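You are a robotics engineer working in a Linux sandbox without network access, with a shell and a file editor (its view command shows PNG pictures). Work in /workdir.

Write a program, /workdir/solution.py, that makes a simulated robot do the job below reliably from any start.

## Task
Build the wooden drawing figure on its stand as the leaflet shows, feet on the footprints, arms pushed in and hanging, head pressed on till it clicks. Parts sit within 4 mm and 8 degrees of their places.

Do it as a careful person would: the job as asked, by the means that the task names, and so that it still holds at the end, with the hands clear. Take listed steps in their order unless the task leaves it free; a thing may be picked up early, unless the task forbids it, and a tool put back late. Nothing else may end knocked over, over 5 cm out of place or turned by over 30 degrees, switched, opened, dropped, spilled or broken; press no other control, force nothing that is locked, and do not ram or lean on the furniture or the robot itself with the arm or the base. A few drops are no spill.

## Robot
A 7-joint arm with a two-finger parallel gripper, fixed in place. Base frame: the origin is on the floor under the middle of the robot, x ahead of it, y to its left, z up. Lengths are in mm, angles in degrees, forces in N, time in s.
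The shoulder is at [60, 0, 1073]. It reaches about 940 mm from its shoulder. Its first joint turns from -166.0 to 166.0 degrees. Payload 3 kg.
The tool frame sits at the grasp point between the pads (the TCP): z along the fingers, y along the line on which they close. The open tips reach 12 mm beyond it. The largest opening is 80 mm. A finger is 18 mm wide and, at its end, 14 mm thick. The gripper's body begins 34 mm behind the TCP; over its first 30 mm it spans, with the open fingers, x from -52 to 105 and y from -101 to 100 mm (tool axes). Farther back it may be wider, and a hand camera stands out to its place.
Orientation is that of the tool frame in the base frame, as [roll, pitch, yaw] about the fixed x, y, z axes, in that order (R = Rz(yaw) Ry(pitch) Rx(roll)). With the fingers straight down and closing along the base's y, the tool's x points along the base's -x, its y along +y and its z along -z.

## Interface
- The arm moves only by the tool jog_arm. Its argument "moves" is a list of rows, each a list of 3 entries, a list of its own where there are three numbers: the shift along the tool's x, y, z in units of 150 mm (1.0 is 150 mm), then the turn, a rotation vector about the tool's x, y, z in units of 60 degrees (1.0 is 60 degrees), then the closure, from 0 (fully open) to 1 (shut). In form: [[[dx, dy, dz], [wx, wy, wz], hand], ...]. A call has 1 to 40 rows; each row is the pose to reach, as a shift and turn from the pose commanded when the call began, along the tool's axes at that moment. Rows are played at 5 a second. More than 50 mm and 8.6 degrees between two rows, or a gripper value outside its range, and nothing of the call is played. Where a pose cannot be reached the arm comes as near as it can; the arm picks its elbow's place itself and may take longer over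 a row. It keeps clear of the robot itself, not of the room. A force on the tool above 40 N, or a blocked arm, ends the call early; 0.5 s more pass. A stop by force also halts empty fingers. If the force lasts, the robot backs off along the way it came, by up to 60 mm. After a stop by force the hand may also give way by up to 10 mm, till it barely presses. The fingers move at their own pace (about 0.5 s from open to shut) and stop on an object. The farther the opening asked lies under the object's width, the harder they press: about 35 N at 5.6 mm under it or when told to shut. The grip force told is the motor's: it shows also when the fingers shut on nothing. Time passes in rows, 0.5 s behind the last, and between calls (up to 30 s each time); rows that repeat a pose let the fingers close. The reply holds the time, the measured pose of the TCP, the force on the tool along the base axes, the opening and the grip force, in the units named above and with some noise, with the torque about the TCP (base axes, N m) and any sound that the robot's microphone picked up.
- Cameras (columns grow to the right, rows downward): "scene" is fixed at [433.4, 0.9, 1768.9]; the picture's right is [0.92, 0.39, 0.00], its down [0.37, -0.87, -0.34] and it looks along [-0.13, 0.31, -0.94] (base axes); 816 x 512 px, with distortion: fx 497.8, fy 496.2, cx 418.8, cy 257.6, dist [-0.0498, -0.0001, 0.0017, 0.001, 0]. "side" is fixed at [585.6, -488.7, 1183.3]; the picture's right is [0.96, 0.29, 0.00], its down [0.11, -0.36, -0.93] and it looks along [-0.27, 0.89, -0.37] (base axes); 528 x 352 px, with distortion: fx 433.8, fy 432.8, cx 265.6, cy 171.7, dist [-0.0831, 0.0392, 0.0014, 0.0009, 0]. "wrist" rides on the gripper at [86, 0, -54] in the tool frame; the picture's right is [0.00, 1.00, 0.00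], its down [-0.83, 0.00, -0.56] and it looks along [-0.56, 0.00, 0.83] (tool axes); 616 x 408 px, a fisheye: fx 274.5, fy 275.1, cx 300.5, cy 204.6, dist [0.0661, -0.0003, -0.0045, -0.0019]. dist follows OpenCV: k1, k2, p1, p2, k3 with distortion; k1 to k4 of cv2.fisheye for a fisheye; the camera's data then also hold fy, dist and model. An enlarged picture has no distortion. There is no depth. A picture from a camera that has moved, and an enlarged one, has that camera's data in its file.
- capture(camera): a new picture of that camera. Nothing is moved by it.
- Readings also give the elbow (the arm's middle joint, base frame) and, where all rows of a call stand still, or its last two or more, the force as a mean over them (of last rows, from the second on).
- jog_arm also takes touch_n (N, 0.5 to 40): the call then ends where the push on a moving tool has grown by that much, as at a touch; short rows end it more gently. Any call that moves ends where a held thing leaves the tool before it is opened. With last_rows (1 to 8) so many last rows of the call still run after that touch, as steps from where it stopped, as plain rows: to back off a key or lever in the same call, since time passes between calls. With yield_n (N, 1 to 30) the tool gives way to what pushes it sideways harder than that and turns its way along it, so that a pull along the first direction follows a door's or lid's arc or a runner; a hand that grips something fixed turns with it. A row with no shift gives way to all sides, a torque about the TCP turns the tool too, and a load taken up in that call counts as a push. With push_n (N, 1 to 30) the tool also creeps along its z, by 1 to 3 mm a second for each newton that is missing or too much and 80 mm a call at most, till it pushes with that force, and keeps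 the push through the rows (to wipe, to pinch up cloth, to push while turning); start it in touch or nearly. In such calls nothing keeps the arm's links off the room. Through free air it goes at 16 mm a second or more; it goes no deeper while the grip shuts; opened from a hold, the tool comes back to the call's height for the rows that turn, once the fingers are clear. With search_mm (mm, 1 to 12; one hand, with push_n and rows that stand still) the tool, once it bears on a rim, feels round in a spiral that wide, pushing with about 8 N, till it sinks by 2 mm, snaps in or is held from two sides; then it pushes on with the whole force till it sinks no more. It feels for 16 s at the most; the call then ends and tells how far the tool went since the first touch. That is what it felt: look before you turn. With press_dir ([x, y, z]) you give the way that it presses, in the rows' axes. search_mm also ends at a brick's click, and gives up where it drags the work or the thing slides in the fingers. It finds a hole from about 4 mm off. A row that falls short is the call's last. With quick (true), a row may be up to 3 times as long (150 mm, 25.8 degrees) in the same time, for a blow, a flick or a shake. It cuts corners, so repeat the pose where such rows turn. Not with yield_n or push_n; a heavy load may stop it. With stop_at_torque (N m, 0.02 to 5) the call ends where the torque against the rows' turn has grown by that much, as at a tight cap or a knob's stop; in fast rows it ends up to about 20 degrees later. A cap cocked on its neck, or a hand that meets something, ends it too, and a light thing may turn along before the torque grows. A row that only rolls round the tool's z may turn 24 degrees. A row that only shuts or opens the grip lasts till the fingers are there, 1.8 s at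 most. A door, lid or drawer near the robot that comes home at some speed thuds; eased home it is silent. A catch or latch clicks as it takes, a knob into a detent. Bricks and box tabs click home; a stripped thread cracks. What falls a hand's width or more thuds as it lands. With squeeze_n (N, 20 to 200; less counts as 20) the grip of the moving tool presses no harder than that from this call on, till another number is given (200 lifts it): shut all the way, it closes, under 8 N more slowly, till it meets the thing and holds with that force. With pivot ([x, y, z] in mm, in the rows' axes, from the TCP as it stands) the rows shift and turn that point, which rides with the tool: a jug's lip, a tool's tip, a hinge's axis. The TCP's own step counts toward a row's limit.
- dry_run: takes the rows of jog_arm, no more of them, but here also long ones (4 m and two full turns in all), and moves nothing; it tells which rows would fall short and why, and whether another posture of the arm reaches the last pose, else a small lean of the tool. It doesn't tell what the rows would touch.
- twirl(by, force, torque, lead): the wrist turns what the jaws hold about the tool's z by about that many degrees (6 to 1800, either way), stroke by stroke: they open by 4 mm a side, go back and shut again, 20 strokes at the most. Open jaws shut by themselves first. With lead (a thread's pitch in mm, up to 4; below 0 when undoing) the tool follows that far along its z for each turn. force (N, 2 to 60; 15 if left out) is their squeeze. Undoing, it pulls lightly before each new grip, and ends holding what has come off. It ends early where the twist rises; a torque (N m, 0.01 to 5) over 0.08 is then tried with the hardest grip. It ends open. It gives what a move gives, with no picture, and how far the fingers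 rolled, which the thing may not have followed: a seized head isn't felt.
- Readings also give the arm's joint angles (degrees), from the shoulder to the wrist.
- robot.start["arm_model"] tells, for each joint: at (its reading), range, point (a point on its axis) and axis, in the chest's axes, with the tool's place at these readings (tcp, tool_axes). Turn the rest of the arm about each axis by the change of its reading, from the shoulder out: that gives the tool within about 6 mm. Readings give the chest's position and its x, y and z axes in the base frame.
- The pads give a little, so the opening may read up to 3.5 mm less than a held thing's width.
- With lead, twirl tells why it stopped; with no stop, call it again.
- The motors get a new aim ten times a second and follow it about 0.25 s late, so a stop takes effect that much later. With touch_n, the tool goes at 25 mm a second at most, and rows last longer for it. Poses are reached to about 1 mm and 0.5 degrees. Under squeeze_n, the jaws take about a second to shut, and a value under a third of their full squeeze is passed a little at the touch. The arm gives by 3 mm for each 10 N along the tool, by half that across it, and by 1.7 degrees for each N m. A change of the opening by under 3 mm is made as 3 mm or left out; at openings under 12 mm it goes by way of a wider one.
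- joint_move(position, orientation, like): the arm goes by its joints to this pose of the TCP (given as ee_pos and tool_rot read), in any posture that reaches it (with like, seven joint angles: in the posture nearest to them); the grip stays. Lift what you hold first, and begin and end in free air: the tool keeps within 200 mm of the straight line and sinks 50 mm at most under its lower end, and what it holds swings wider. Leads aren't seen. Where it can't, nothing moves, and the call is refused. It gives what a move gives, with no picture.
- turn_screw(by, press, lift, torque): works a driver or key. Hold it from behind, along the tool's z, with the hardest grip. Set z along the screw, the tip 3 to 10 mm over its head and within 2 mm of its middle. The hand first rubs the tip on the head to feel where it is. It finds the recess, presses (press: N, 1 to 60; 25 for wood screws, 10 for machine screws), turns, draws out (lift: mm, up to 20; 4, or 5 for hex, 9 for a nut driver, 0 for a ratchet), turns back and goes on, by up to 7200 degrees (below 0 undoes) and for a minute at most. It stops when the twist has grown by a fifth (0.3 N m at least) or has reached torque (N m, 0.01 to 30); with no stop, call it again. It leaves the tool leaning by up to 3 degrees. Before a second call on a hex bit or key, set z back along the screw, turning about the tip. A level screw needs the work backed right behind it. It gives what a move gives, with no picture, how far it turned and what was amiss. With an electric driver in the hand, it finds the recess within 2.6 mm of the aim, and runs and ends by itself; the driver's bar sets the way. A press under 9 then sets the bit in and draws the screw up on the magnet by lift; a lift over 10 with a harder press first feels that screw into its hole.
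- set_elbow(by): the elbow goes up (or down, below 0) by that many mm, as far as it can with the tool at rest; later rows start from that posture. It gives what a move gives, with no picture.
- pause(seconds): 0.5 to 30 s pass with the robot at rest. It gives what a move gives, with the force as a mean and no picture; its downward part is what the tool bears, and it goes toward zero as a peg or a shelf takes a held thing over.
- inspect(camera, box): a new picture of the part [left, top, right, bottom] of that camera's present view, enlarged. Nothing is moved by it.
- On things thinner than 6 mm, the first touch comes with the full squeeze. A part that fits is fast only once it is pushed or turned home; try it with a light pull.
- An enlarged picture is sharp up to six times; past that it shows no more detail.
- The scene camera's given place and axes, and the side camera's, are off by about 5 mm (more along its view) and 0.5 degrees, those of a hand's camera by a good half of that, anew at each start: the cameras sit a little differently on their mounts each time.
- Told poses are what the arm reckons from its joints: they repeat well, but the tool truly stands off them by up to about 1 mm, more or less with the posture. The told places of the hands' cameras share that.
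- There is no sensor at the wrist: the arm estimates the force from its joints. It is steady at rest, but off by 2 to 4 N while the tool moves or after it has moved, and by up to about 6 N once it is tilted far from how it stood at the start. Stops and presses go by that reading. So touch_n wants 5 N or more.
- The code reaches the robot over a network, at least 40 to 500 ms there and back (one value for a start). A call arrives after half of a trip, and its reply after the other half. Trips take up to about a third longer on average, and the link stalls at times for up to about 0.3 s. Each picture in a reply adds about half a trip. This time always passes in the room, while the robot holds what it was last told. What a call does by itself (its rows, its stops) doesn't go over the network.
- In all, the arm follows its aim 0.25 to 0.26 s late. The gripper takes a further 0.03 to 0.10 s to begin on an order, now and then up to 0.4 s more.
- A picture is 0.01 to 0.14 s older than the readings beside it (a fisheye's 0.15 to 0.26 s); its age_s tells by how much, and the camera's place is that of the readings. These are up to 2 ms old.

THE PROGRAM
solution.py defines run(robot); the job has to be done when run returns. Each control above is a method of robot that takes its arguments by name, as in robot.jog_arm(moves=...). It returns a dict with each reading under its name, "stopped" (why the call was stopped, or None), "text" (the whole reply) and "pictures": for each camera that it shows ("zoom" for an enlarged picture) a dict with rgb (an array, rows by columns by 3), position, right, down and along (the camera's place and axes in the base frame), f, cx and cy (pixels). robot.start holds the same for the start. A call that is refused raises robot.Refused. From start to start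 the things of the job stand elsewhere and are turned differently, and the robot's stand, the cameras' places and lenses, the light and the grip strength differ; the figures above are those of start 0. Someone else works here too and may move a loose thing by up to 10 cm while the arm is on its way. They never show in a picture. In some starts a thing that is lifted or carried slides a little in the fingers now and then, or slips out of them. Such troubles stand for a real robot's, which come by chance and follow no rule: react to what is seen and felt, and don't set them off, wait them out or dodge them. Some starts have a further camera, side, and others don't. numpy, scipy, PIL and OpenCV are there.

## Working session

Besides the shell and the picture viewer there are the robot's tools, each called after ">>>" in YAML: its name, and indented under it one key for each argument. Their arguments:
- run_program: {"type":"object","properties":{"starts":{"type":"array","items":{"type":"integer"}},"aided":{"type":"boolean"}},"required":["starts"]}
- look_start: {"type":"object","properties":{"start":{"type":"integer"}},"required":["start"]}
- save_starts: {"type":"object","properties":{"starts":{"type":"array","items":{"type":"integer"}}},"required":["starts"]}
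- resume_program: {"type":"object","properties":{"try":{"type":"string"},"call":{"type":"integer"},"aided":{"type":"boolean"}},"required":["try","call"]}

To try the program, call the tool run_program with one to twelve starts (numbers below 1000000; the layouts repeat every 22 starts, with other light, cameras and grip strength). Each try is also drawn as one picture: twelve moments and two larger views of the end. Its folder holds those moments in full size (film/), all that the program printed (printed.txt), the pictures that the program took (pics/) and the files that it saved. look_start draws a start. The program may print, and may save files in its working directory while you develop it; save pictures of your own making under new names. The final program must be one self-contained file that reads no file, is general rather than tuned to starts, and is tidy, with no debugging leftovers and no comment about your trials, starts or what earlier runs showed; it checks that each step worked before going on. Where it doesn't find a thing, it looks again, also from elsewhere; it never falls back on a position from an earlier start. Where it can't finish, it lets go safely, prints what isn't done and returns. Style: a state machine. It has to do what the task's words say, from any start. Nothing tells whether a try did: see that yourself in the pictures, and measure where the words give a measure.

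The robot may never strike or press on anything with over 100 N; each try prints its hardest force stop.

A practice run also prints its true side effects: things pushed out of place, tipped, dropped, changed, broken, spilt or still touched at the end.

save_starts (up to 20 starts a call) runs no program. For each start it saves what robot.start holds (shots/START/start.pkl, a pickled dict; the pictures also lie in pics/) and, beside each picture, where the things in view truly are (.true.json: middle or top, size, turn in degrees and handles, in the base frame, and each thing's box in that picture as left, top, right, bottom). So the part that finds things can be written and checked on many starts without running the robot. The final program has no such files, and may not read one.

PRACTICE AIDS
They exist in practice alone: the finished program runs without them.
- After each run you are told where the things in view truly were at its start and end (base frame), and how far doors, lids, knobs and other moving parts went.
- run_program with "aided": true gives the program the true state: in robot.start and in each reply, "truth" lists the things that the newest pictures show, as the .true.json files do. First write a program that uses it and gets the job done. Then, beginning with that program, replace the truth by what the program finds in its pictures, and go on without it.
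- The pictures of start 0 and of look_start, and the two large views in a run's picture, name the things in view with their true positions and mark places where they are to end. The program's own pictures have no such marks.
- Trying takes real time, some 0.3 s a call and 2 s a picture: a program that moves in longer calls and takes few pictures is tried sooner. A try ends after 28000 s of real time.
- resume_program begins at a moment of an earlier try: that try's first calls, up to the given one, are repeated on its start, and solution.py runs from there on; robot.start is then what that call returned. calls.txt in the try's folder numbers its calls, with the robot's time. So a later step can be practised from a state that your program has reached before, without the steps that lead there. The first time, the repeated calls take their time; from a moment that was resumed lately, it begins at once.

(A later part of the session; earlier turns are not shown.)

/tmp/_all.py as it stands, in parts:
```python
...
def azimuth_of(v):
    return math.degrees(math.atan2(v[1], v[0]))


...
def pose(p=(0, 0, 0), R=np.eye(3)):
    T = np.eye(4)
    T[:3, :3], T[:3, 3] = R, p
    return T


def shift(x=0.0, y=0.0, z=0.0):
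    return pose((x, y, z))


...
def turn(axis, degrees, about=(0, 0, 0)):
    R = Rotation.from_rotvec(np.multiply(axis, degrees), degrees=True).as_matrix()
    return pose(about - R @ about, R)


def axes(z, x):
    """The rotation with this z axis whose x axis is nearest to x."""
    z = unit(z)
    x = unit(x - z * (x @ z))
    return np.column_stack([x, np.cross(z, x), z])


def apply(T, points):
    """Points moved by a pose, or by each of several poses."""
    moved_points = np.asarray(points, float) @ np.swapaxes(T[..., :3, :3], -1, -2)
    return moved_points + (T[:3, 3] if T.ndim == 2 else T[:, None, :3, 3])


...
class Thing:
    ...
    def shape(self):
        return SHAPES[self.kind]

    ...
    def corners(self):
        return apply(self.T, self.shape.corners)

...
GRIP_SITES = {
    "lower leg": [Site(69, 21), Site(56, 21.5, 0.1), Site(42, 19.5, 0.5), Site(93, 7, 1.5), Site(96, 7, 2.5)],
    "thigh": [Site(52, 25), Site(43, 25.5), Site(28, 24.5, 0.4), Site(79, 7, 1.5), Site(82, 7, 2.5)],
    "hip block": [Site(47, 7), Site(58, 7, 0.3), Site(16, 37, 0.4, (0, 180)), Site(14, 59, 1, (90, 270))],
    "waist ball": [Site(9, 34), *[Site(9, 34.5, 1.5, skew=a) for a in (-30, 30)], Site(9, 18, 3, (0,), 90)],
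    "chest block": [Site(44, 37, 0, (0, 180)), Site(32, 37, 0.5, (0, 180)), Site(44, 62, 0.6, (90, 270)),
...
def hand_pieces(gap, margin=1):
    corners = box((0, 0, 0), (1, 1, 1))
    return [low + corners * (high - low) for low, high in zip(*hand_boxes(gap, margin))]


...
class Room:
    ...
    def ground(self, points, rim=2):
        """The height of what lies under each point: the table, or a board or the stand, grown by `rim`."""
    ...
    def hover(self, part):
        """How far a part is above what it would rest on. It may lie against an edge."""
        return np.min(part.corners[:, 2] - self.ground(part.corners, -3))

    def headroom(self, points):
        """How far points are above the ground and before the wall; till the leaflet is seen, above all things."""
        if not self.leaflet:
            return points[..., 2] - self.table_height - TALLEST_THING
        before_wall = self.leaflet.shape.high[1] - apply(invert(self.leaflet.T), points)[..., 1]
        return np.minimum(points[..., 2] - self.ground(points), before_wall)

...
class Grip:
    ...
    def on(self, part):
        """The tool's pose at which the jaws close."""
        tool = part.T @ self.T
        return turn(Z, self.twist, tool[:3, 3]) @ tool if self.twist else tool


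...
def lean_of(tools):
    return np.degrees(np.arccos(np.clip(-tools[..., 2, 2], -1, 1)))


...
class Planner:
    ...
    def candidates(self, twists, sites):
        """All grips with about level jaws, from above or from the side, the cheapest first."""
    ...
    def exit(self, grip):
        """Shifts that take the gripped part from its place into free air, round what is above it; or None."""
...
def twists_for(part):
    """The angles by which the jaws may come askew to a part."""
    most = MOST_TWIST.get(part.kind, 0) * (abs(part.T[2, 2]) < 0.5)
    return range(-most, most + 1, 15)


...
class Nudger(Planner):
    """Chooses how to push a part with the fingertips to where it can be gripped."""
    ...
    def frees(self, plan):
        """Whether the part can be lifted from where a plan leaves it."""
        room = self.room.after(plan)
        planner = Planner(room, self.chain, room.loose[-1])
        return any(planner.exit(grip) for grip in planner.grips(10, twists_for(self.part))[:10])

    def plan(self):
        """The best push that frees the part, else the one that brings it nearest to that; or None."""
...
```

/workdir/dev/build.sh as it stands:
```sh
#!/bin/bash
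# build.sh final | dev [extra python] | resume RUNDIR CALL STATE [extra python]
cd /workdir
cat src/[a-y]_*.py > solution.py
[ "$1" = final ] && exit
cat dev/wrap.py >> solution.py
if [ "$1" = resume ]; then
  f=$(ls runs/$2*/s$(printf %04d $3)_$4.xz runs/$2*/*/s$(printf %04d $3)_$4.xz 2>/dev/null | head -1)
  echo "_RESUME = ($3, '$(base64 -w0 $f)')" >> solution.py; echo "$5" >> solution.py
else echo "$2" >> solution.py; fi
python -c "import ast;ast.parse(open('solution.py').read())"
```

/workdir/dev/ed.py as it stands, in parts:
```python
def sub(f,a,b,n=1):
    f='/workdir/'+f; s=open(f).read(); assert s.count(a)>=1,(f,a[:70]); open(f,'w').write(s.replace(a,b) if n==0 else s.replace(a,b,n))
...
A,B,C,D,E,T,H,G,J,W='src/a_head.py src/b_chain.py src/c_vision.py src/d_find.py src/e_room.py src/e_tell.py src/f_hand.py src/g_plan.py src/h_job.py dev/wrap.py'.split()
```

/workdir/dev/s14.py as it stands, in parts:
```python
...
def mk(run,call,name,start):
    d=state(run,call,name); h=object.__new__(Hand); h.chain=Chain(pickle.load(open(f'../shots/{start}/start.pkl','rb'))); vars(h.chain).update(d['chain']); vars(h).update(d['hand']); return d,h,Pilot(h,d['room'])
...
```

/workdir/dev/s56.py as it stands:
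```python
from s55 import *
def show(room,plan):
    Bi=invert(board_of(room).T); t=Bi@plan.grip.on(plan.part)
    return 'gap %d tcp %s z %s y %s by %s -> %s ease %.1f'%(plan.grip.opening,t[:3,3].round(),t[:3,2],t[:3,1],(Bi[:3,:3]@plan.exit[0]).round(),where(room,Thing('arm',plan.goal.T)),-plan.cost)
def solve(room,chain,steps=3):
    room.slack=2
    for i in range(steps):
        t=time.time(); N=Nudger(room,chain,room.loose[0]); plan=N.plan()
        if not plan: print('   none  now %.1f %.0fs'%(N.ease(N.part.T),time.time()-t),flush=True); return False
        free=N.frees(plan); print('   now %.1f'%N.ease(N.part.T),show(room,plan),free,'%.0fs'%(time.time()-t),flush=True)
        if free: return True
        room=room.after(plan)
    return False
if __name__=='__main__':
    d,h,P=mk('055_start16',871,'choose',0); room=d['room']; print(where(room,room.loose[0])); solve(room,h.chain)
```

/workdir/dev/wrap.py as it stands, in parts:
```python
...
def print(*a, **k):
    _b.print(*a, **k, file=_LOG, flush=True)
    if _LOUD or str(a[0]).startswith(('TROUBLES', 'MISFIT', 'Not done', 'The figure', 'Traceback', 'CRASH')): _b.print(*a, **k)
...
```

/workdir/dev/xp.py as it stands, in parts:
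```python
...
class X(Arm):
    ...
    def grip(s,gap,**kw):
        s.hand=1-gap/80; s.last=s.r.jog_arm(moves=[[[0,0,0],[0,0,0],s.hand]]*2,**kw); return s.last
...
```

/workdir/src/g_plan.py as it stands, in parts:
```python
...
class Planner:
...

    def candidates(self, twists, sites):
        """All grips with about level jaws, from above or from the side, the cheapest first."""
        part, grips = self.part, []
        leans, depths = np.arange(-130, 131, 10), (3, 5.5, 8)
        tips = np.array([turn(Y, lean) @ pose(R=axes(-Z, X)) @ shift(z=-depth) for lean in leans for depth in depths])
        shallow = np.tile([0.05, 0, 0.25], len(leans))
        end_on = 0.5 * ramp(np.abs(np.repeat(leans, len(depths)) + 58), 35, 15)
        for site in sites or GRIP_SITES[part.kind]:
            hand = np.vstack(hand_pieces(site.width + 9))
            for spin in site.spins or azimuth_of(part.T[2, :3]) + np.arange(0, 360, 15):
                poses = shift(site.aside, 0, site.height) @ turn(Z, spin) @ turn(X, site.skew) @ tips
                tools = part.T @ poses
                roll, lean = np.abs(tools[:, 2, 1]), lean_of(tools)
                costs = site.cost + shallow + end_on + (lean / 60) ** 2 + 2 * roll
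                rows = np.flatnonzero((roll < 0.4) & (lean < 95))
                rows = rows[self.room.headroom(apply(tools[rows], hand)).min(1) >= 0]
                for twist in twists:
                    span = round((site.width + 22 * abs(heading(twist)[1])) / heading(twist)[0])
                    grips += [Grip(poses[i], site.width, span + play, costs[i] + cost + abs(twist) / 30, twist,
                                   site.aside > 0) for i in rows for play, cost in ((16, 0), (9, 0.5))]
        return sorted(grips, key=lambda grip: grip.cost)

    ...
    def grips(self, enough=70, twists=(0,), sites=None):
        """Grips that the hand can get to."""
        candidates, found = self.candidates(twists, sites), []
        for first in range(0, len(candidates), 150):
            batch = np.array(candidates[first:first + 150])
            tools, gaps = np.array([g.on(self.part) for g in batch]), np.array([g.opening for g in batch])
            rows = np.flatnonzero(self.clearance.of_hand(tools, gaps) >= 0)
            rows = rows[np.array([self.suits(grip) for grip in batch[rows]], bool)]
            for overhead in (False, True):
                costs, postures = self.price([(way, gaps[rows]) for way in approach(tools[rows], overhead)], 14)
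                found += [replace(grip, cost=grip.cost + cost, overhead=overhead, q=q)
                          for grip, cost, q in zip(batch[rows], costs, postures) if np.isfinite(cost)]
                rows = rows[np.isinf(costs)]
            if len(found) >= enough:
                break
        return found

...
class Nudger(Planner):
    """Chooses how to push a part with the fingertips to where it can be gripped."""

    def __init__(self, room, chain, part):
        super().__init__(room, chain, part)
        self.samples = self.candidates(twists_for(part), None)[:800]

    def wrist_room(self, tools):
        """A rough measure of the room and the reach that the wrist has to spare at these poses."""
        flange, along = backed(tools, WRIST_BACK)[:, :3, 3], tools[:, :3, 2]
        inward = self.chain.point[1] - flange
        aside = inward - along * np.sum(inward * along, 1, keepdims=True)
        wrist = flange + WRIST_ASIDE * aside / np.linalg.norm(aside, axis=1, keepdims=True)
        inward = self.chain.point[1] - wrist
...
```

```bash
cd /workdir; grep -n "def measure_built" -A32 src/*.py | cut -c1-150 | sed 's/^src\/[a-z_]*.py.//'; grep -n "def measure_held" -A22 src/*.py | sed 's/^src\/[a-z_]*.py.//'; sed -n 1,135p src/f_hand.py
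```

```text
69:def measure_built(views, room, slot, turning=True):
70-    """The fit of a built part, which may stand out of its seat or, if `turning`, be turned about its peg."""
71-    part = room.built[slot.name]
72-    free = slot.axis ** 2 * (turning and slot.kind not in ROUND)
73-    weight = doubt((3, 3, 3), (1 if slot.kind == "arm" else 0.1) + 10 * free, part.T[:3, :3])
74-    hidden = masks_of(views, [other for other in room.parts() + [room.hanger] if other and other is not part])
75-    turned = [part.T @ turn(slot.axis, a) for a in (15, -15, 30, -30, 50, -50, 75, -75)] if free.any() else []
76-    return best_fit(lambda T, reaches: fit_pose(views, part.shape.pieces, T, weight, reaches, hidden=hidden,
77-                                                pivot=np.zeros(3)), part.T, turned, [room.seat(slot)] * turning)
78-
79-
80-def measure_lean(view, room):
81-    """The fit of the chest, which gives way sideways as the figure leans."""
82-    chest, weight = room.built["chest block"], doubt((6, 6, 0.4), (0.3, 0.3, 1.5))
83-    hidden = masks_of([view], [part for part in room.parts() if part is not chest])
84-    return best_fit(lambda T, reaches: fit_pose([view], chest.shape.pieces, T, weight, reaches, hidden=hidden),
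85-                    chest.T, [moved(chest.T, by) for by in ring(Z, 6, 6)])
86-
87-
88-def measure_footprints(views, room):
89-    """The fit of the stand, by what shows of its footprints."""
90-    hidden, weight = masks_of(views, room.parts()), doubt((3, 3, 0.7), (0.01, 0.01, 0.05))
91-    return best_fit(lambda T, reaches: fit_pose(views, FOOTPRINTS, T, weight, reaches, cream, hidden), room.stand.T, [])
92-
93-
94-def find_figure(views, room):
95-    """The pose of the stand after it may have been moved, with its turn told by the legs and the hip; or None."""
96-    stand = find_stand(views, room.table_height, room.stand.T[:3, 3], 150)
97-    if not stand or not room.built:
98-        return stand and stand.T
99-    firm = [part for part in room.built.values() if part.kind in ("lower leg", "thigh", "hip block")]
100-    pieces = [apply(invert(room.stand.T), piece) for part in firm for piece in part.pieces]
101-    upright, weight = pose(stand.T[:3, 3], room.stand.T[:3, :3]), doubt((3, 3, 0.01), (0.001, 0.001, 10))
57:def measure_held(view, room, tool, part):
58-    """The fit of the part in the jaws, which may have slid, turned or rolled between the pads."""
59-    axis, pivot = part.T[:3, 2], apply(invert(part.T), tool[:3, 3]) * Z
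60-    weight = doubt((1.5, 1, 1.5), (1, 3, 1), tool[:3, :3])
61-    weight[3:, 3:] = np.linalg.inv(np.linalg.inv(weight[3:, 3:]) + 6 ** 2 * np.outer(axis, axis))
62-    slid = [moved(turn(tool[:3, 1], angle, tool[:3, 3]) @ part.T @ shift(0, 0, along), -Z * drop)
63-            for angle in (0, 12, -12, 25, -25, 40, -40) for drop in (0, 9) for along in (0, 15, -15)]
64-    hidden = masks_of([view], room.parts())
65-    return best_fit(lambda T, reaches: fit_pose([view], part.shape.pieces, T, weight, (*reaches, 0.5), hidden=hidden,
66-                                                step=3, pivot=pivot), part.T, slid[1:], rolled(part), SURE_SUPPORT)
67-
68-
69-def measure_built(views, room, slot, turning=True):
70-    """The fit of a built part, which may stand out of its seat or, if `turning`, be turned about its peg."""
71-    part = room.built[slot.name]
72-    free = slot.axis ** 2 * (turning and slot.kind not in ROUND)
73-    weight = doubt((3, 3, 3), (1 if slot.kind == "arm" else 0.1) + 10 * free, part.T[:3, :3])
74-    hidden = masks_of(views, [other for other in room.parts() + [room.hanger] if other and other is not part])
75-    turned = [part.T @ turn(slot.axis, a) for a in (15, -15, 30, -30, 50, -50, 75, -75)] if free.any() else []
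76-    return best_fit(lambda T, reaches: fit_pose(views, part.shape.pieces, T, weight, reaches, hidden=hidden,
77-                                                pivot=np.zeros(3)), part.T, turned, [room.seat(slot)] * turning)
78-
79-


# ---------------------------------------------------------------------------------------------------- the robot

class Trouble(Exception):
    """A step went otherwise than planned."""


class Refusal(Trouble):
    """The robot would not make a move."""


class Collision(Trouble):
    """The arm ran into something."""


class Hand:
    """Moves the robot's tool, takes pictures with its camera and keeps its latest readings.

    `load` is the part in the jaws, with its pose in the tool frame. The camera's told places differ from those that
    follow from the tool's readings by `camera_offset`; `mount` is how it truly sits, against its nominal pose.
    """

    def __init__(self, robot):
        self.robot, self.chain = robot, Chain(robot.start)
        self.closure, self.load, self.rested = 0.0, None, True
        self.note(robot.start)
        self.lens = robot.start["pictures"]["wrist"]
        self.camera_offset = self.lens["position"] - (self.at @ CAMERA)[:3, 3]
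        self.mount, self.gains = np.eye(4), np.ones(3)

    def note(self, reply):
        self.at = pose(reply["ee_pos"], Rotation.from_euler("xyz", reply["tool_rot"], degrees=True).as_matrix())
        self.q, self.gap = np.array(reply["joint angles"], float), reply["finger_gap"]
        self.stopped, self.heard = reply.get("stopped"), str(reply.get("heard", ""))

    def order(self, control, **arguments):
        self.rested = False
        try:
            self.note(control(**arguments))
        except self.robot.Refused as refusal:
            raise Refusal(f"the robot refused a move: {refusal}") from refusal
        if self.load and self.gap < EMPTY_GAP:
            self.load = None
            raise Trouble("the part slipped out of the fingers")
        if self.stopped and "touch_n" not in arguments:
            raise Collision(f"the arm was stopped: {self.stopped}")

    def trace(self, tools, touch=None):
        """Goes through these poses in short steps. With `touch` (N), tells whether a touch ended the move."""
        changes = [invert(self.at) @ tool for tool in tools]
        rows = [[list(T[:3, 3] / 150), list(rotation_vector(T[:3, :3]) / 60), self.closure] for T in changes]
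        self.order(self.robot.jog_arm, moves=rows, **({"touch_n": touch} if touch else {}))
        return bool(self.stopped)

    def slide(self, goal, step=30, touch=None):
        """Goes straight to a pose."""
        change = invert(self.at) @ goal
        way, twist = change[:3, 3], rotation_vector(change[:3, :3])
        count = int(np.clip(max(np.linalg.norm(way) / step, np.linalg.norm(twist) / 5) + 1, 1, 40))
        shares = np.arange(1, count + 1) / count
        return self.trace([self.at @ moved(turn(twist, share), way * share) for share in shares], touch)

    def stands_at(self, tool, q, play):
        return np.abs(self.at - tool)[:3].max(0) @ [30, 30, 30, 1] < 6 and np.abs(self.q - q).max() < play

    def swing(self, tools, q):
        """Goes along these poses into a posture, and tells whether it got there. The empty hand goes fast, by the
        joints; a load goes gently, so that it would not fly far if it slipped."""
        goal = tools[-1]
        angles = Rotation.from_matrix(goal[:3, :3]).as_euler("xyz", degrees=True)
        if self.load:
            rows = [self.at]
            for tool, following in zip(tools, tools[1:]):
                if np.linalg.norm((following - rows[-1]) * [160, 160, 160, 1]) > CARRY_STEP:
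                    rows.append(tool)
            self.trace(rows[1:] + [goal])
        try:
            if not (self.load and self.stands_at(goal, q, 6)):
                self.order(self.robot.joint_move, position=list(goal[:3, 3]), orientation=list(angles), like=list(q))
        except Refusal:
            self.trace([goal] if self.load else tools)
        return self.stands_at(goal, q, 30)

    def set_gap(self, gap):
        self.load, self.closure = None, float(np.clip(1 - gap / 80, 0, 1))
        self.order(self.robot.jog_arm, moves=[[[0, 0, 0], [0, 0, 0], self.closure]] * 2)

    def wait(self, seconds):
        self.order(self.robot.pause, seconds=seconds)
        self.rested = True

    def carried(self):
        return Thing(self.load.kind, self.at @ self.load.T)

    def viewpoint(self, points, azimuth, elevation, distance):
        """The tool pose that sees the points from there, aimed off them so that the jaws and their load hide little."""
        along = -turn(np.cross(heading(azimuth), Z), elevation)[:3, :3] @ heading(azimuth)
        straight = pose((points.min(0) + points.max(0)) / 2 - distance * along, axes(along, heading(azimuth - 90)))
        aims = grid((8, 18), (0, 20, -20, 32, -32)) if self.load else np.array([(8, 0)])
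        tools = np.array([straight @ turn(X, -lead) @ turn(Y, swerve) @ invert(CAMERA) for lead, swerve in aims])
        shares = share_in_sight(tools, some(points, 200), self.gap, self.load.pieces if self.load else ())
        return tools[np.argmax(shares - np.linalg.norm(aims, axis=1) / 400)]

    def photograph(self, points, of_load=False):
        """An enlarged picture of the hand camera that takes in these points."""
        if not self.rested:
            self.wait(0.5)
        local = apply(invert(self.at @ CAMERA), points)
        off_axis = np.hypot(local[:, 0], local[:, 1]) + 1e-9
        angle = np.arctan2(off_axis, local[:, 2])
        radius = self.lens["f"] * angle * (1 + self.lens["dist"][0] * angle ** 2)
        size = np.array(self.lens["rgb"].shape[1::-1])
        pixels = np.clip(local[:, :2] * (radius / off_axis)[:, None] + [self.lens["cx"], self.lens["cy"]], 0, size)
        half = int(np.clip(np.ptp(pixels, axis=0).max() / 2 + 12, 50, size[1] / 2 - 4))
        middle = np.clip((pixels.min(0) + pixels.max(0)) / 2, half, size - half).astype(int)
        reply = self.robot.inspect(camera="wrist", box=[int(n) for n in (*(middle - half), *(middle + half))])
        view = View(reply["pictures"]["zoom"], self.gains)
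        view.told = moved(view.told, -self.camera_offset)
        self.gains, view.T = view.gains, view.told @ self.mount
        view.covered = view.silhouette([apply(self.at, p) for p in hand_pieces(self.gap, 0.5)[:7]], 2)
        if self.load and not of_load:
            view.covered |= view.silhouette(self.carried().pieces, round(1.5 * view.scale(self.at[:3, 3])))
        return view


class Pilot:
    """Takes the hand through free air, on the lowest way that keeps it and its load clear of all things."""

    def __init__(self, hand, room):
        self.hand, self.room, self.chain = hand, room, hand.chain

    def free_space(self, clearance, tools, q, caution=1):
        """The room round the robot and its load. The load may have slid: its room is divided by `caution`."""
        space, load = np.minimum(clearance.of_hand(tools, self.hand.gap), clearance.of_links(q)), self.hand.load
```

```bash
cd /workdir; dev/build.sh dev; cd dev; cat > s77.py <<'EOF'
from s14 import *
import time
d,h,P=mk('062_start61',649,'choose',17); room=d['room']; room.slack=2
part=[p for p in room.loose if p.kind=='head'][0]; S=room.stand.T[:3,3]
print('head',(part.middle-S).round(),'axis',part.T[:3,2].round(2),'low',part.corners[:,2].min().round(1),room.table_height)
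print('origin',(part.T[:3,3]-S).round())
leans, depths = np.arange(-130, 131, 10), (3, 5.5, 8)
tips = np.array([turn(Y, lean) @ pose(R=axes(-Z, X)) @ shift(z=-depth) for lean in leans for depth in depths])
for site in GRIP_SITES['head']:
    hand = np.vstack(hand_pieces(site.width + 9))
    for spin in site.spins or azimuth_of(part.T[2, :3]) + np.arange(0, 360, 15):
        poses = shift(site.aside, 0, site.height) @ turn(Z, spin) @ turn(X, site.skew) @ tips
        tools = part.T @ poses
        roll, lean = np.abs(tools[:, 2, 1]), lean_of(tools)
        rows = np.flatnonzero((roll < 0.4) & (lean < 95))
        if len(rows): print(site.width, round(spin), len(rows), room.headroom(apply(tools[rows], hand)).min(1).max().round(1))
EOF
python s77.py; tail -30 ../runs/062*/062_start61/log.txt 2>/dev/null || ls ../runs | tail
```

```text
head [ 64. -61.  -7.] axis [0.95 0.29 0.12] low 739.8 739.7848951088657
origin [ 39. -69. -10.]
31 0 45 -12.3
31 15 45 -4.6
31 165 45 -18.3
31 180 45 -12.3
31 195 45 -4.6
31 345 45 -18.3
54 0 42 -14.1
54 15 48 -13.1
54 30 51 -14.1
54 45 57 -13.1
54 60 57 -14.1
54 75 60 -13.1
54 90 57 -14.1
54 105 60 -13.1
54 120 57 -14.1
54 135 57 -13.1
54 150 51 -14.1
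54 165 48 -13.1
54 180 42 -14.1
54 195 39 -13.1
54 210 33 -14.1
54 225 33 -13.1
54 240 30 -14.1
54 255 33 -28.3
54 270 30 -27.2
54 285 33 -22.9
54 300 30 -18.8
54 315 33 -19.1
54 330 33 -16.2
54 345 39 -13.1
062_start60
062_start61
062_start62
062_start63
062_start64
062_start65
062_start88
062_start89
062_start90
062_start91
```

```bash
cd /workdir; cp -r src /tmp/src_062; cat dev/ed.py; cat dev/s61.py; python - <<'EOF'
exec(open('/workdir/dev/ed.py').read())
sub(G,'''    def candidates(self, twists, sites):
        """All grips with about level jaws, from above or from the side, the cheapest first."""''','''    def candidates(self, twists, sites, headroom):
        """All grips with about level jaws, from above or from the side, that have headroom; the cheapest first."""''')
sub(G,"rows = rows[self.room.headroom(apply(tools[rows], hand)).min(1) >= 0]","rows = rows[headroom(apply(tools[rows], hand)).min(1) >= 0]")
sub(G,"candidates, found = self.candidates(twists, sites), []","candidates, found = self.candidates(twists, sites, self.room.headroom), []")
sub(G,'''    """Chooses how to push a part with the fingertips to where it can be gripped."""
''','''    """Chooses how to push a part with the fingertips to where it can be gripped.

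    `samples` are the grips that the part would offer on open, level ground.
    """
''')
sub(G,"        self.samples = self.candidates(twists_for(part), None)[:800]\n","""        floor = part.corners[:, 2].min() - room.hover(part)
        self.samples = self.candidates(twists_for(part), None, lambda points: points[..., 2] - floor)[:800]
""")
EOF
dev/build.sh dev; cd dev; cat > s78.py <<'EOF'
from s14 import *
import time
d,h,P=mk('062_start61',649,'choose',17); room=d['room']; room.slack=2
part=[p for p in room.loose if p.kind=='head'][0]; S=room.stand.T[:3,3]
t=time.time(); N=Nudger(room,h.chain,part); print(len(N.samples)); p=N.plan(); print(time.time()-t)
if p:
    tool=p.grip.on(part); print('tool',(tool[:3,3]-S).round(),'z',tool[:3,2].round(2),'gap',p.grip.opening,'push',p.exit[0].round(),'head',(part.middle-S).round(),'->',(Thing('head',p.goal.T).middle-S).round(),p.goal.T[:3,2].round(2),'frees',N.frees(p))
EOF
python s78.py
```

```text
def sub(f,a,b,n=1):
    f='/workdir/'+f; s=open(f).read(); assert s.count(a)>=1,(f,a[:70]); open(f,'w').write(s.replace(a,b) if n==0 else s.replace(a,b,n))
def between(f,a,b,new):
    f='/workdir/'+f; s=open(f).read(); i=s.index(a); j=s.index(b,i); open(f,'w').write(s[:i]+new+s[j:])
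A,B,C,D,E,T,H,G,J,W='src/a_head.py src/b_chain.py src/c_vision.py src/d_find.py src/e_room.py src/e_tell.py src/f_hand.py src/g_plan.py src/h_job.py dev/wrap.py'.split()
from s56 import *
cases=[tuple(map(int,l.split()[:2])) for f in ('/tmp/b0.txt','/tmp/b1.txt') for l in open(f) if 'STUCK' in l]
for n,k in cases[int(sys.argv[1])::2]:
    room,chain,p=case(n,k); print(n,k,where(room,p),flush=True); solve(room,chain,4)
800
8.553766965866089
tool [ 82. -29.  17.] z [ 0.21  0.41 -0.89] gap 1 push [-40. -70.   0.] head [ 64. -61.  -7.] -> [  47. -119.   -7.] [0.99 0.04 0.12] frees True
```

```bash
cd /workdir/runs/062_start64; ls | head -80 | tr '\n' ' '; echo; grep -n "" log.txt | sed -n '/ 4[4-9][0-9] /,$p' | head -70 | cut -c1-220
```

```text
calls.txt f0094_loose_lower_leg.jpg f0122_loose_lower_leg.jpg f0125_loose_lower_leg.jpg f0139_held_lower_leg.jpg f0145_prints.jpg f0154_held_lower_leg.jpg f0155_prints.jpg f0175_built_left_lower_leg.jpg f0180_loose_lower_leg.jpg f0205_loose_lower_leg.jpg f0208_loose_lower_leg.jpg f0218_held_lower_leg.jpg f0224_prints.jpg f0233_held_lower_leg.jpg f0234_prints.jpg f0255_built_right_lower_leg.jpg f0262_loose_thigh.jpg f0265_loose_thigh.jpg f0285_held_thigh.jpg f0291_built_left_lower_leg.jpg f0300_held_thigh.jpg f0301_built_left_lower_leg.jpg f0326_built_left_thigh.jpg f0332_loose_thigh.jpg f0335_loose_thigh.jpg f0355_held_thigh.jpg f0361_built_right_lower_leg.jpg f0370_held_thigh.jpg f0371_built_right_lower_leg.jpg f0391_built_right_thigh.jpg f0397_loose_hip_block.jpg f0400_loose_hip_block.jpg f0419_held_hip_block.jpg f0425_built_left_thigh.jpg f0425_built_right_thigh.jpg f0434_held_hip_block.jpg f0435_built_left_thigh.jpg f0435_built_right_thigh.jpg f0459_built_hip_block.jpg f0469_loose_waist_ball.jpg f0472_loose_waist_ball.jpg f0483_held_waist_ball.jpg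 f0489_built_hip_block.jpg f0498_held_waist_ball.jpg f0499_built_hip_block.jpg f0507_held_waist_ball.jpg f0528_built_waist_ball.jpg f0554_built_waist_ball.jpg f0612_built_waist_ball.jpg f0637_built_waist_ball.jpg film film.png log.txt pics printed.txt s0039_choose.xz s0039_survey.xz s0063_choose.xz s0063_survey.xz s0089_approach.xz s0089_choose.xz s0094_survey.xz s0117_approach.xz s0117_choose.xz s0137_check_hold.xz s0140_align.xz s0155_set_on.xz s0162_check.xz s0175_approach.xz s0175_choose.xz s0180_survey.xz s0200_approach.xz s0200_choose.xz s0216_check_hold.xz s0219_align.xz s0234_set_on.xz s0241_check.xz s0255_approach.xz s0255_choose.xz 
```

```bash
cd /workdir; cat dev/wrap.py | cut -c1-200; grep -n "def best_fit" -A24 src/*.py | sed 's/^src\/[a-z_]*.py.//'; grep -n "def rolled" -A8 src/*.py | sed 's/^src\/[a-z_]*.py.//'
```

```text
# ======================================================================== development only
import time as _time, pickle as _pickle, traceback as _tb, json as _json
import builtins as _b
_LOG = open('log.txt', 'w')
def print(*a, **k):
    _b.print(*a, **k, file=_LOG, flush=True)
    if _LOUD or str(a[0]).startswith(('TROUBLES', 'MISFIT', 'Not done', 'The figure', 'Traceback', 'CRASH')): _b.print(*a, **k)
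_LOUD = False
np.set_printoptions(precision=1, suppress=True, linewidth=200)
_S = dict(n=0, calls=0, truth=None, clock=0, t0=_time.time(), job=None, fits=[])
class _Robot:
    def __init__(s, r): s._r = r; s.start = r.start; s.Refused = r.Refused
    def __getattr__(s, name):
        f = getattr(s._r, name)
        def call(**a):
            try: rep = f(**a)
            except s.Refused as e:
                print('      REFUSED', name, e, {k: np.round(v) for k, v in a.items() if k != 'moves'}, 'from', np.round(_S['rep']['joint angles'])); raise
            _S['calls'] += 1; _S['clock'] = rep.get('clock', _S['clock'])
            if 'truth' in rep: _S['truth'] = rep['truth']
            if rep.get('heard'): print('      heard', rep['heard'], 'call', _S['calls'])
            if rep.get('stopped') and 'touch_n' not in a: print('      stopped', rep['stopped'], rep.get('contact_force'))
            if 'contact_force' in rep: _S['rep'] = rep; _S['F'] = rep['contact_force']
            if a.get('touch_n', 0) > 20: print('      push', a['touch_n'], rep['stopped'], rep['contact_force'], rep['ee_pos'])
            return rep
        return call
def _patch(cls, name, after):
    f = getattr(cls, name) if isinstance(cls, type) else cls[name]
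    def g(*a, **k):
        r = f(*a, **k); after(r, *a, **k); return r
    g.__name__ = name
    setattr(cls, name, g) if isinstance(cls, type) else cls.__setitem__(name, g)
def _tag(v, *a, **k): v.call = _S['calls']; v.at = a[0].at.copy(); v.gap = a[0].gap
_patch(Hand, 'photograph', _tag)
def _save(tag, views, pieces, fit):
    ims = []
    for v in views:
        im = np.clip(v.rgb[..., ::-1], 0, 255).astype(np.uint8).copy(); im[v.covered] //= 2
        for u in v.outline([apply(fit.T, p) for p in pieces], 9)[1]:
            cv2.circle(im, (int(u[0] * 16), int(u[1] * 16)), 20, (255, 0, 255), -1, cv2.LINE_AA, 4)
        ims.append(cv2.resize(im, (520, 520), interpolation=cv2.INTER_AREA))
    ims = ims[-6:]
    cv2.imwrite('f%04d_%s.jpg' % (_S['calls'], tag.replace(' ', '_')), np.hstack(ims), [cv2.IMWRITE_JPEG_QUALITY, 80])
def _d(T0, T1, R=np.eye(3), at=np.zeros(3)):
    return '%s %s' % ((apply(T1, at) - apply(T0, at)) @ R, rotation_vector(T1[:3, :3] @ T0[:3, :3].T) @ R)
def _ml(fit, views, room, part):
    print('    loose %-11s n%d sup %.2f/%d d %s' % (part.kind, len(views), fit.support, fit.seen, _d(part.T, fit.T, at=part.shape.middle)))
    _save('loose ' + part.kind, views, part.shape.pieces, fit)
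def _mh(fit, view, room, tool, part):
    print('    held  %-11s sup %.2f/%d d %s gap %.1f' % (part.kind, fit.support, fit.seen, _d(part.T, fit.T, tool[:3, :3], apply(invert(part.T), tool[:3, 3])), view.gap))
    _save('held ' + part.kind, [view], part.shape.pieces, fit)
def _mb(fit, views, room, slot, turning=True):
    D = room.drawn(slot.name)
    print('    built %-15s n%d sup %.2f/%d vs drawn %s' % (slot.name, len(views), fit.support, fit.seen, _d(D, fit.T, room.stand.T[:3, :3])))
    if not turning or slot.name == list(room.built)[-1] or fit.support < 0.5: _save('built ' + slot.name, views, SHAPES[slot.kind].pieces, fit)
def _mf(fit, views, room):
    print('    prints n%d sup %.2f/%d d %s' % (len(views), fit.support, fit.seen, _d(room.stand.T, fit.T))); _save('prints', views, FOOTPRINTS, fit)
for _n, _f in (('measure_loose', _ml), ('measure_held', _mh), ('measure_built', _mb), ('measure_footprints', _mf)): _patch(globals(), _n, _f)
_patch(globals(), 'fit_mount', lambda r, *a: print('    mount', r[0][:3, 3], rotation_vector(r[0][:3, :3]).round(2).tolist(), 'sup %.2f' % r[1].support, 'stand', r[1].T[:3, 3], round(azimuth_of(r[1].T
_patch(globals(), 'find_parts', lambda r, *a: print('    parts', [(p.kind, p.middle.round().astype(int).tolist(), round(angle_between(p.T[:3, 2], Z))) for p in r[0]], 'strays', len(r[1])))
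_patch(globals(), 'shows_strays', lambda r, *a: r and print('    strays seen'))
_patch(Job, 'press', lambda r, s, seated, force: print('    press %d -> h %.1f F %s gap %.1f' % (force, r, _S['rep']['contact_force'], s.hand.gap)))
_patch(Job, 'tool_at_joint', lambda r, s, by: abs(by @ s.plan.goal.out) < 0.01 and print('    hover err', ((lambda e: e - s.plan.goal.out * (e @ s.plan.goal.out))((s.hand.at - r)[:3, 3])).round(2).tol
def _lean(r, s):
    g = s.plan.goal; R = axes(Z, -g.out); tip = (apply(s.hand.carried().T, [27, 0, 0]) - apply(g.T, [11, 0, 0])) @ R
    print('  tip', tip, 'lean %.1f' % r, 'F', np.array(_S.get('F', [0, 0, 0])) @ R)
_patch(Job, 'lean', _lean)
_patch(globals(), 'measure_lean', lambda fit, view, room: (print('    leanfit %.2f/%d' % (fit.support, fit.seen), end=''), _save('lean', [view], SHAPES['chest block'].pieces, fit)))
_patch(Job, 'sights', lambda r, s, target, h, c: print('    sights h %.0f' % h, [((p - r[0])[:3, 3].round().astype(int).tolist(), round(float(share_in_sight(p[None], target, s.hand.gap, s.hand.load.pi
_patch(Hand, 'stands_at', lambda r, s, tool, q, play: s.load and (play < 10 or not r) and print('      drift', r, play, (s.at - tool)[:3, 3], (s.q - q).round().astype(int).tolist()))
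def _describe(plan, room):
    if not plan.grip.width: return 'NUDGE %s by %s lean %.0f cost %.1f' % (plan.part.kind, plan.exit[0], lean_of(plan.grip.on(plan.part)), plan.cost)
    G = plan.grip.on(plan.part); P = plan.goal.T @ plan.grip.T; S = room.stand.T
    return '%s tilt %.0f cost %.2f | z %.1f open %.0f/%.0f tw %d%s | pick lean %.0f | place lean %.0f from %.0f cam %s spin %d | exit %s' % (plan.goal.slot.name if plan.goal.slot else 'REST ' + plan.p
def _dump(job, state):
    h = job.hand
    d = dict(room=job.room, plan=job.plan, zones=job.zones, way_back=job.way_back, at_figure=job.at_figure, clicked=job.clicked, counts=job.counts, state=state,
             hand={k: getattr(h, k) for k in ('closure', 'load', 'camera_offset', 'rested', 'mount', 'gains', 'at', 'q', 'gap')}, chain=vars(h.chain), lens={k: (v if k != 'rgb' else np.zeros(v.shape, 
    def plain(o, memo={}):
        if isinstance(o, (Thing, Room, Plan, Grip, Goal, TableTop)):
            if id(o) not in seen: seen[id(o)] = r = {'__cls': type(o).__name__}; r.update({k: plain(v) for k, v in vars(o).items()})
            return seen[id(o)]
        if isinstance(o, Slot): return {'__slot': o.name}
        if isinstance(o, dict): return {k: plain(v) for k, v in o.items()}
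        if isinstance(o, list): return [plain(v) for v in o]
        if isinstance(o, np.ndarray) and o.size > 20000 and o.dtype == float: return o.astype(np.float16)
        return o
    seen = {}
    import lzma
    open('s%04d_%s.xz' % (_S['calls'], state), 'wb').write(lzma.compress(_pickle.dumps(plain(d)), preset=0))
def _unplain(o, seen):
    if isinstance(o, dict):
        if '__slot' in o: return SLOTS[o['__slot']]
        if '__cls' in o:
            if id(o) not in seen:
                seen[id(o)] = r = object.__new__(globals()[o['__cls']]); vars(r).update({k: _unplain(v, seen) for k, v in o.items() if k != '__cls'})
            return seen[id(o)]
        return {k: _unplain(v, seen) for k, v in o.items()}
    if isinstance(o, list): return [_unplain(v, seen) for v in o]
    if isinstance(o, np.ndarray) and o.dtype == np.float16: return o.astype(float)
    return o
def _undump(blob):
    import lzma
    return _unplain(_pickle.loads(lzma.decompress(blob)), {})
_RESUME = None
def run(robot):
    robot = _Robot(robot); first = 'find_stand'
    if _RESUME:
        import base64
        d = _undump(base64.b64decode(_RESUME[1])); _S['calls'] = _RESUME[0]
        job = object.__new__(Job); h = object.__new__(Hand); h.robot = robot; h.chain = object.__new__(Chain); vars(h.chain).update(d['chain']); h.lens = d['lens']; vars(h).update(d['hand']); h.stoppe
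        job.robot, job.hand, job.chain, job.room = robot, h, h.chain, d['room']; job.pilot = Pilot(h, job.room); job.counts = Counter(d['counts']); job.collisions = 0; job.replans = 0
        for k in ('plan', 'zones', 'way_back', 'at_figure'): setattr(job, k, d[k])
        first = d['state']; job.clicked = d.get('clicked', False); job.room.shunned = getattr(job.room, 'shunned', []); job.room.slack = getattr(job.room, 'slack', 0)
        if job.room.table and not hasattr(job.room.table, 'plain'): job.room.table.plain = job.room.table.inland
    else: job = Job(robot)
    state = getattr(job, first); troubles = []; plan = None
    while state:
        name = state.__name__
        if job.plan is not plan and job.plan: plan = job.plan; print('  PLAN', _describe(plan, job.room))
        print('[%d|%.0fs|%.0f] %s' % (_S['calls'], _S['clock'], _time.time() - _S['t0'], name))
        if name in ('choose', 'approach', 'check', 'check_hold', 'align', 'recover', 'survey', 'set_on', 'push_in', 'press_head'): _dump(job, name)
        if _STOP and _STOP(job, name): break
        try: state = state()
        except Trouble as trouble:
            print('  TROUBLE %s: %s' % (name, trouble)); troubles.append('%d %s: %s' % (_S['calls'], name, str(trouble)[:60])); state = job.after_trouble(state, trouble)
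        except Exception:
            print('CRASH', _tb.format_exc()[-900:]); break
    print('TROUBLES', troubles); print('MISFIT', {n: np.round(job.room.misfit(SLOTS[n]), 1).tolist() for n in job.room.built}); job.report()
_STOP = None
9:def best_fit(fit_from, guess, other_guesses, rivals=(), enough=GOOD_SUPPORT):
10-    """The best fit from a guess and its rivals and, if that is poor, from other guesses; repeated while it gains."""
11-    fits = [fit_from(T, FINE) for T in [guess, *rivals]]
12-    if max(fit.support for fit in fits) < enough:
13-        fits += [fit_from(T, WIDE) for T in [guess, *rivals, *other_guesses]]
14-    fit = max(fits, key=lambda fit: fit.support * fit.seen ** 0.7 * (1.05 if fit is fits[0] else 1))
15-    while (again := fit_from(fit.T, FINE)).support > fit.support + 0.03:
16-        fit = again
17-    return fit
18-
19-
20-def rolled(part):
21-    """The poses that an arm may be mistaken for: only its peg tells them apart."""
22-    return [part.T @ turn(Z, roll) for roll in (45, 90, 135, 180, -135, -90, -45)] if part.kind == "arm" else []
23-
24-
25-def reconcile(groups, room):
26-    """Takes out the arm's small errors: shifts each group of views till all agree on where the figure is."""
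27-    names = [name for name, part in room.built.items() if part.kind != "arm"]
28-    pieces = [piece for name in names for piece in Thing(SLOTS[name].kind, room.drawn(name)).pieces]
29-    joint = fit_pose(sum(groups, []), pieces, np.eye(4), doubt(3, 0.3), FINE).T
30-    for group in groups:
31-        own = fit_pose(group, pieces, joint, doubt(1.5, 0.01), FINE).T
32-        for view in group:
33-            view.T = moved(view.T, (joint - own)[:3, 3])
20:def rolled(part):
21-    """The poses that an arm may be mistaken for: only its peg tells them apart."""
22-    return [part.T @ turn(Z, roll) for roll in (45, 90, 135, 180, -135, -90, -45)] if part.kind == "arm" else []
23-
24-
25-def reconcile(groups, room):
26-    """Takes out the arm's small errors: shifts each group of views till all agree on where the figure is."""
27-    names = [name for name, part in room.built.items() if part.kind != "arm"]
28-    pieces = [piece for name in names for piece in Thing(SLOTS[name].kind, room.drawn(name)).pieces]
```

```bash
cd /workdir/runs/062_start64; sed -n '/^\[459|/,/^\[560/p' log.txt | grep -v "built \(left\|right\)" | head -70 | cut -c1-200; python - <<'EOF'
import cv2,numpy as np
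ims=[cv2.imread(f) for f in ('f0472_loose_waist_ball.jpg','f0483_held_waist_ball.jpg','f0498_held_waist_ball.jpg','f0528_built_waist_ball.jpg')]
top=np.hstack(ims[:3]); bot=ims[3][:,:top.shape[1]]
bot=cv2.copyMakeBorder(bot,0,0,0,top.shape[1]-bot.shape[1],0)
cv2.imwrite('/tmp/v.png',cv2.resize(np.vstack([top,bot]),None,fx=0.75,fy=0.75,interpolation=cv2.INTER_AREA))
EOF
```

```text
[459|647s|567] choose
  PLAN waist ball tilt 28 cost 0.56 | z 12.0 open 34/50 tw 0 | pick lean 38 | place lean 10 from 1 cam up spin 180 | exit [ 0.  0. 50.]
[459|647s|570] approach
    loose waist ball  n1 sup 1.00/38 d [-0.6 -0.1 -0. ] [-0.  -0.   0.3]
    loose waist ball  n2 sup 1.00/291 d [-0.5  0.7 -2.6] [-0.1 -0.1 -1.1]
[472|670s|583] reach_in
[475|675s|585] take
[477|678s|587] carry
      drift True 6 [ 0.7 -1.1 -1.2] [-1, 0, 1, 1, -1, 0, 0]
      drift True 6 [-0.2 -0.2 -0. ] [5, 0, -6, 0, 3, 1, -2]
      drift False 6 [-0.9 -0.6 -0.3] [10, 0, -10, 0, 2, 0, -1]
[481|691s|600] check_hold
    held  waist ball  sup 0.85/252 d [ 1.2 -0.3 -0.8] [-0.3 -3.6  1.3] gap 32.1
[484|693s|603] align
    sights h 71 [([0, 0, 0], 1.0)]
    built hip block       n1 sup 1.00/188 vs drawn [-0.3  0.2 -0.1] [-0.  -0.1  0.3]
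    sights h 48 [([30, 2, 0], 1.0), ([-13, -27, 0], 0.99)]
    held  waist ball  sup 0.98/253 d [-0.2 -0.2  2. ] [ -0.2 -25.1  -1.1] gap 32.1
    built hip block       n3 sup 1.00/585 vs drawn [-0.   0.3 -0.3] [-0.  -0.1  0.3]
[499|706s|620] set_on
    hover err [-0.48, -0.2, 0.0] hop [0. 0. 0.]
    press 7 -> h 37.1 F [-0.3, -1.2, 0.7] gap 32.1
    held  waist ball  sup 1.00/189 d [ 1.  0. -1.] [ 0.2 -3.2  0.2] gap 32.1
    hover err [-0.33, 0.35, 0.0] hop [-1.6  1.3  0. ]
    press 7 -> h 30.7 F [-1.3, -1.1, 1.0] gap 32.1
    press 14 -> h 30.3 F [-1.5, -0.6, 0.0] gap 32.1
[511|722s|639] release
[514|727s|641] check
    built hip block       n4 sup 0.85/179 vs drawn [ 0.4 -0.   0.6] [-0.  -0.   0.1]
    built waist ball      n4 sup 0.01/102 vs drawn [-0.7  1.  -0.2] [-0. -0.  0.]
  TROUBLE check: the waist ball is not to be seen in its place
[528|743s|655] recover
[529|745s|656] find_figure
[543|763s|667] check
    built hip block       n4 sup 0.80/173 vs drawn [0.3 0.2 0.6] [-0.1 -0.   0.3]
    built waist ball      n4 sup 0.06/104 vs drawn [-2.7 -1.6 -0.6] [ 0. -0.  0.]
[554|776s|681] choose
[554|776s|681] survey
    parts [('arm', [627, 252, 757], 87)] strays 2300
[575|802s|703] choose
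[575|802s|703] search
[575|802s|703] survey
    parts [('arm', [627, 252, 757], 87)] strays 2297
[601|837s|728] choose
[601|837s|728] search
[601|837s|728] check
    built hip block       n4 sup 0.79/174 vs drawn [0.4 0.3 0.7] [-0.1 -0.   0.4]
    built waist ball      n4 sup 0.08/95 vs drawn [-2.9 -2.4  0.6] [ 0. -0.  0.]
  TROUBLE check: the waist ball is not to be seen in its place
[612|852s|739] recover
[613|854s|740] find_figure
[624|867s|750] check
    built hip block       n4 sup 0.84/179 vs drawn [0.4 0.1 0.7] [-0.1 -0.   0. ]
    built waist ball      n4 sup 0.00/102 vs drawn [0.2 0.3 0.6] [-0. -0.  0.]
[637|884s|763] choose
[637|884s|763] survey
    parts [('arm', [626, 252, 757], 87)] strays 2248
[662|917s|789] choose
[662|917s|789] search
[662|917s|789] survey
    parts [] strays 0
[688|953s|812] choose
[688|953s|812] search
[688|953s|812] survey
    parts [('chest block', [696, 164, 785], 0), ('head', [769, 286, 763], 77), ('arm', [627, 251, 757], 87), ('arm', [723, 244, 755], 88)] strays 0
[716|991s|838] choose
[716|991s|838] search
[716|991s|838] survey
    parts [] strays 0
[742|1027s|863] choose
```

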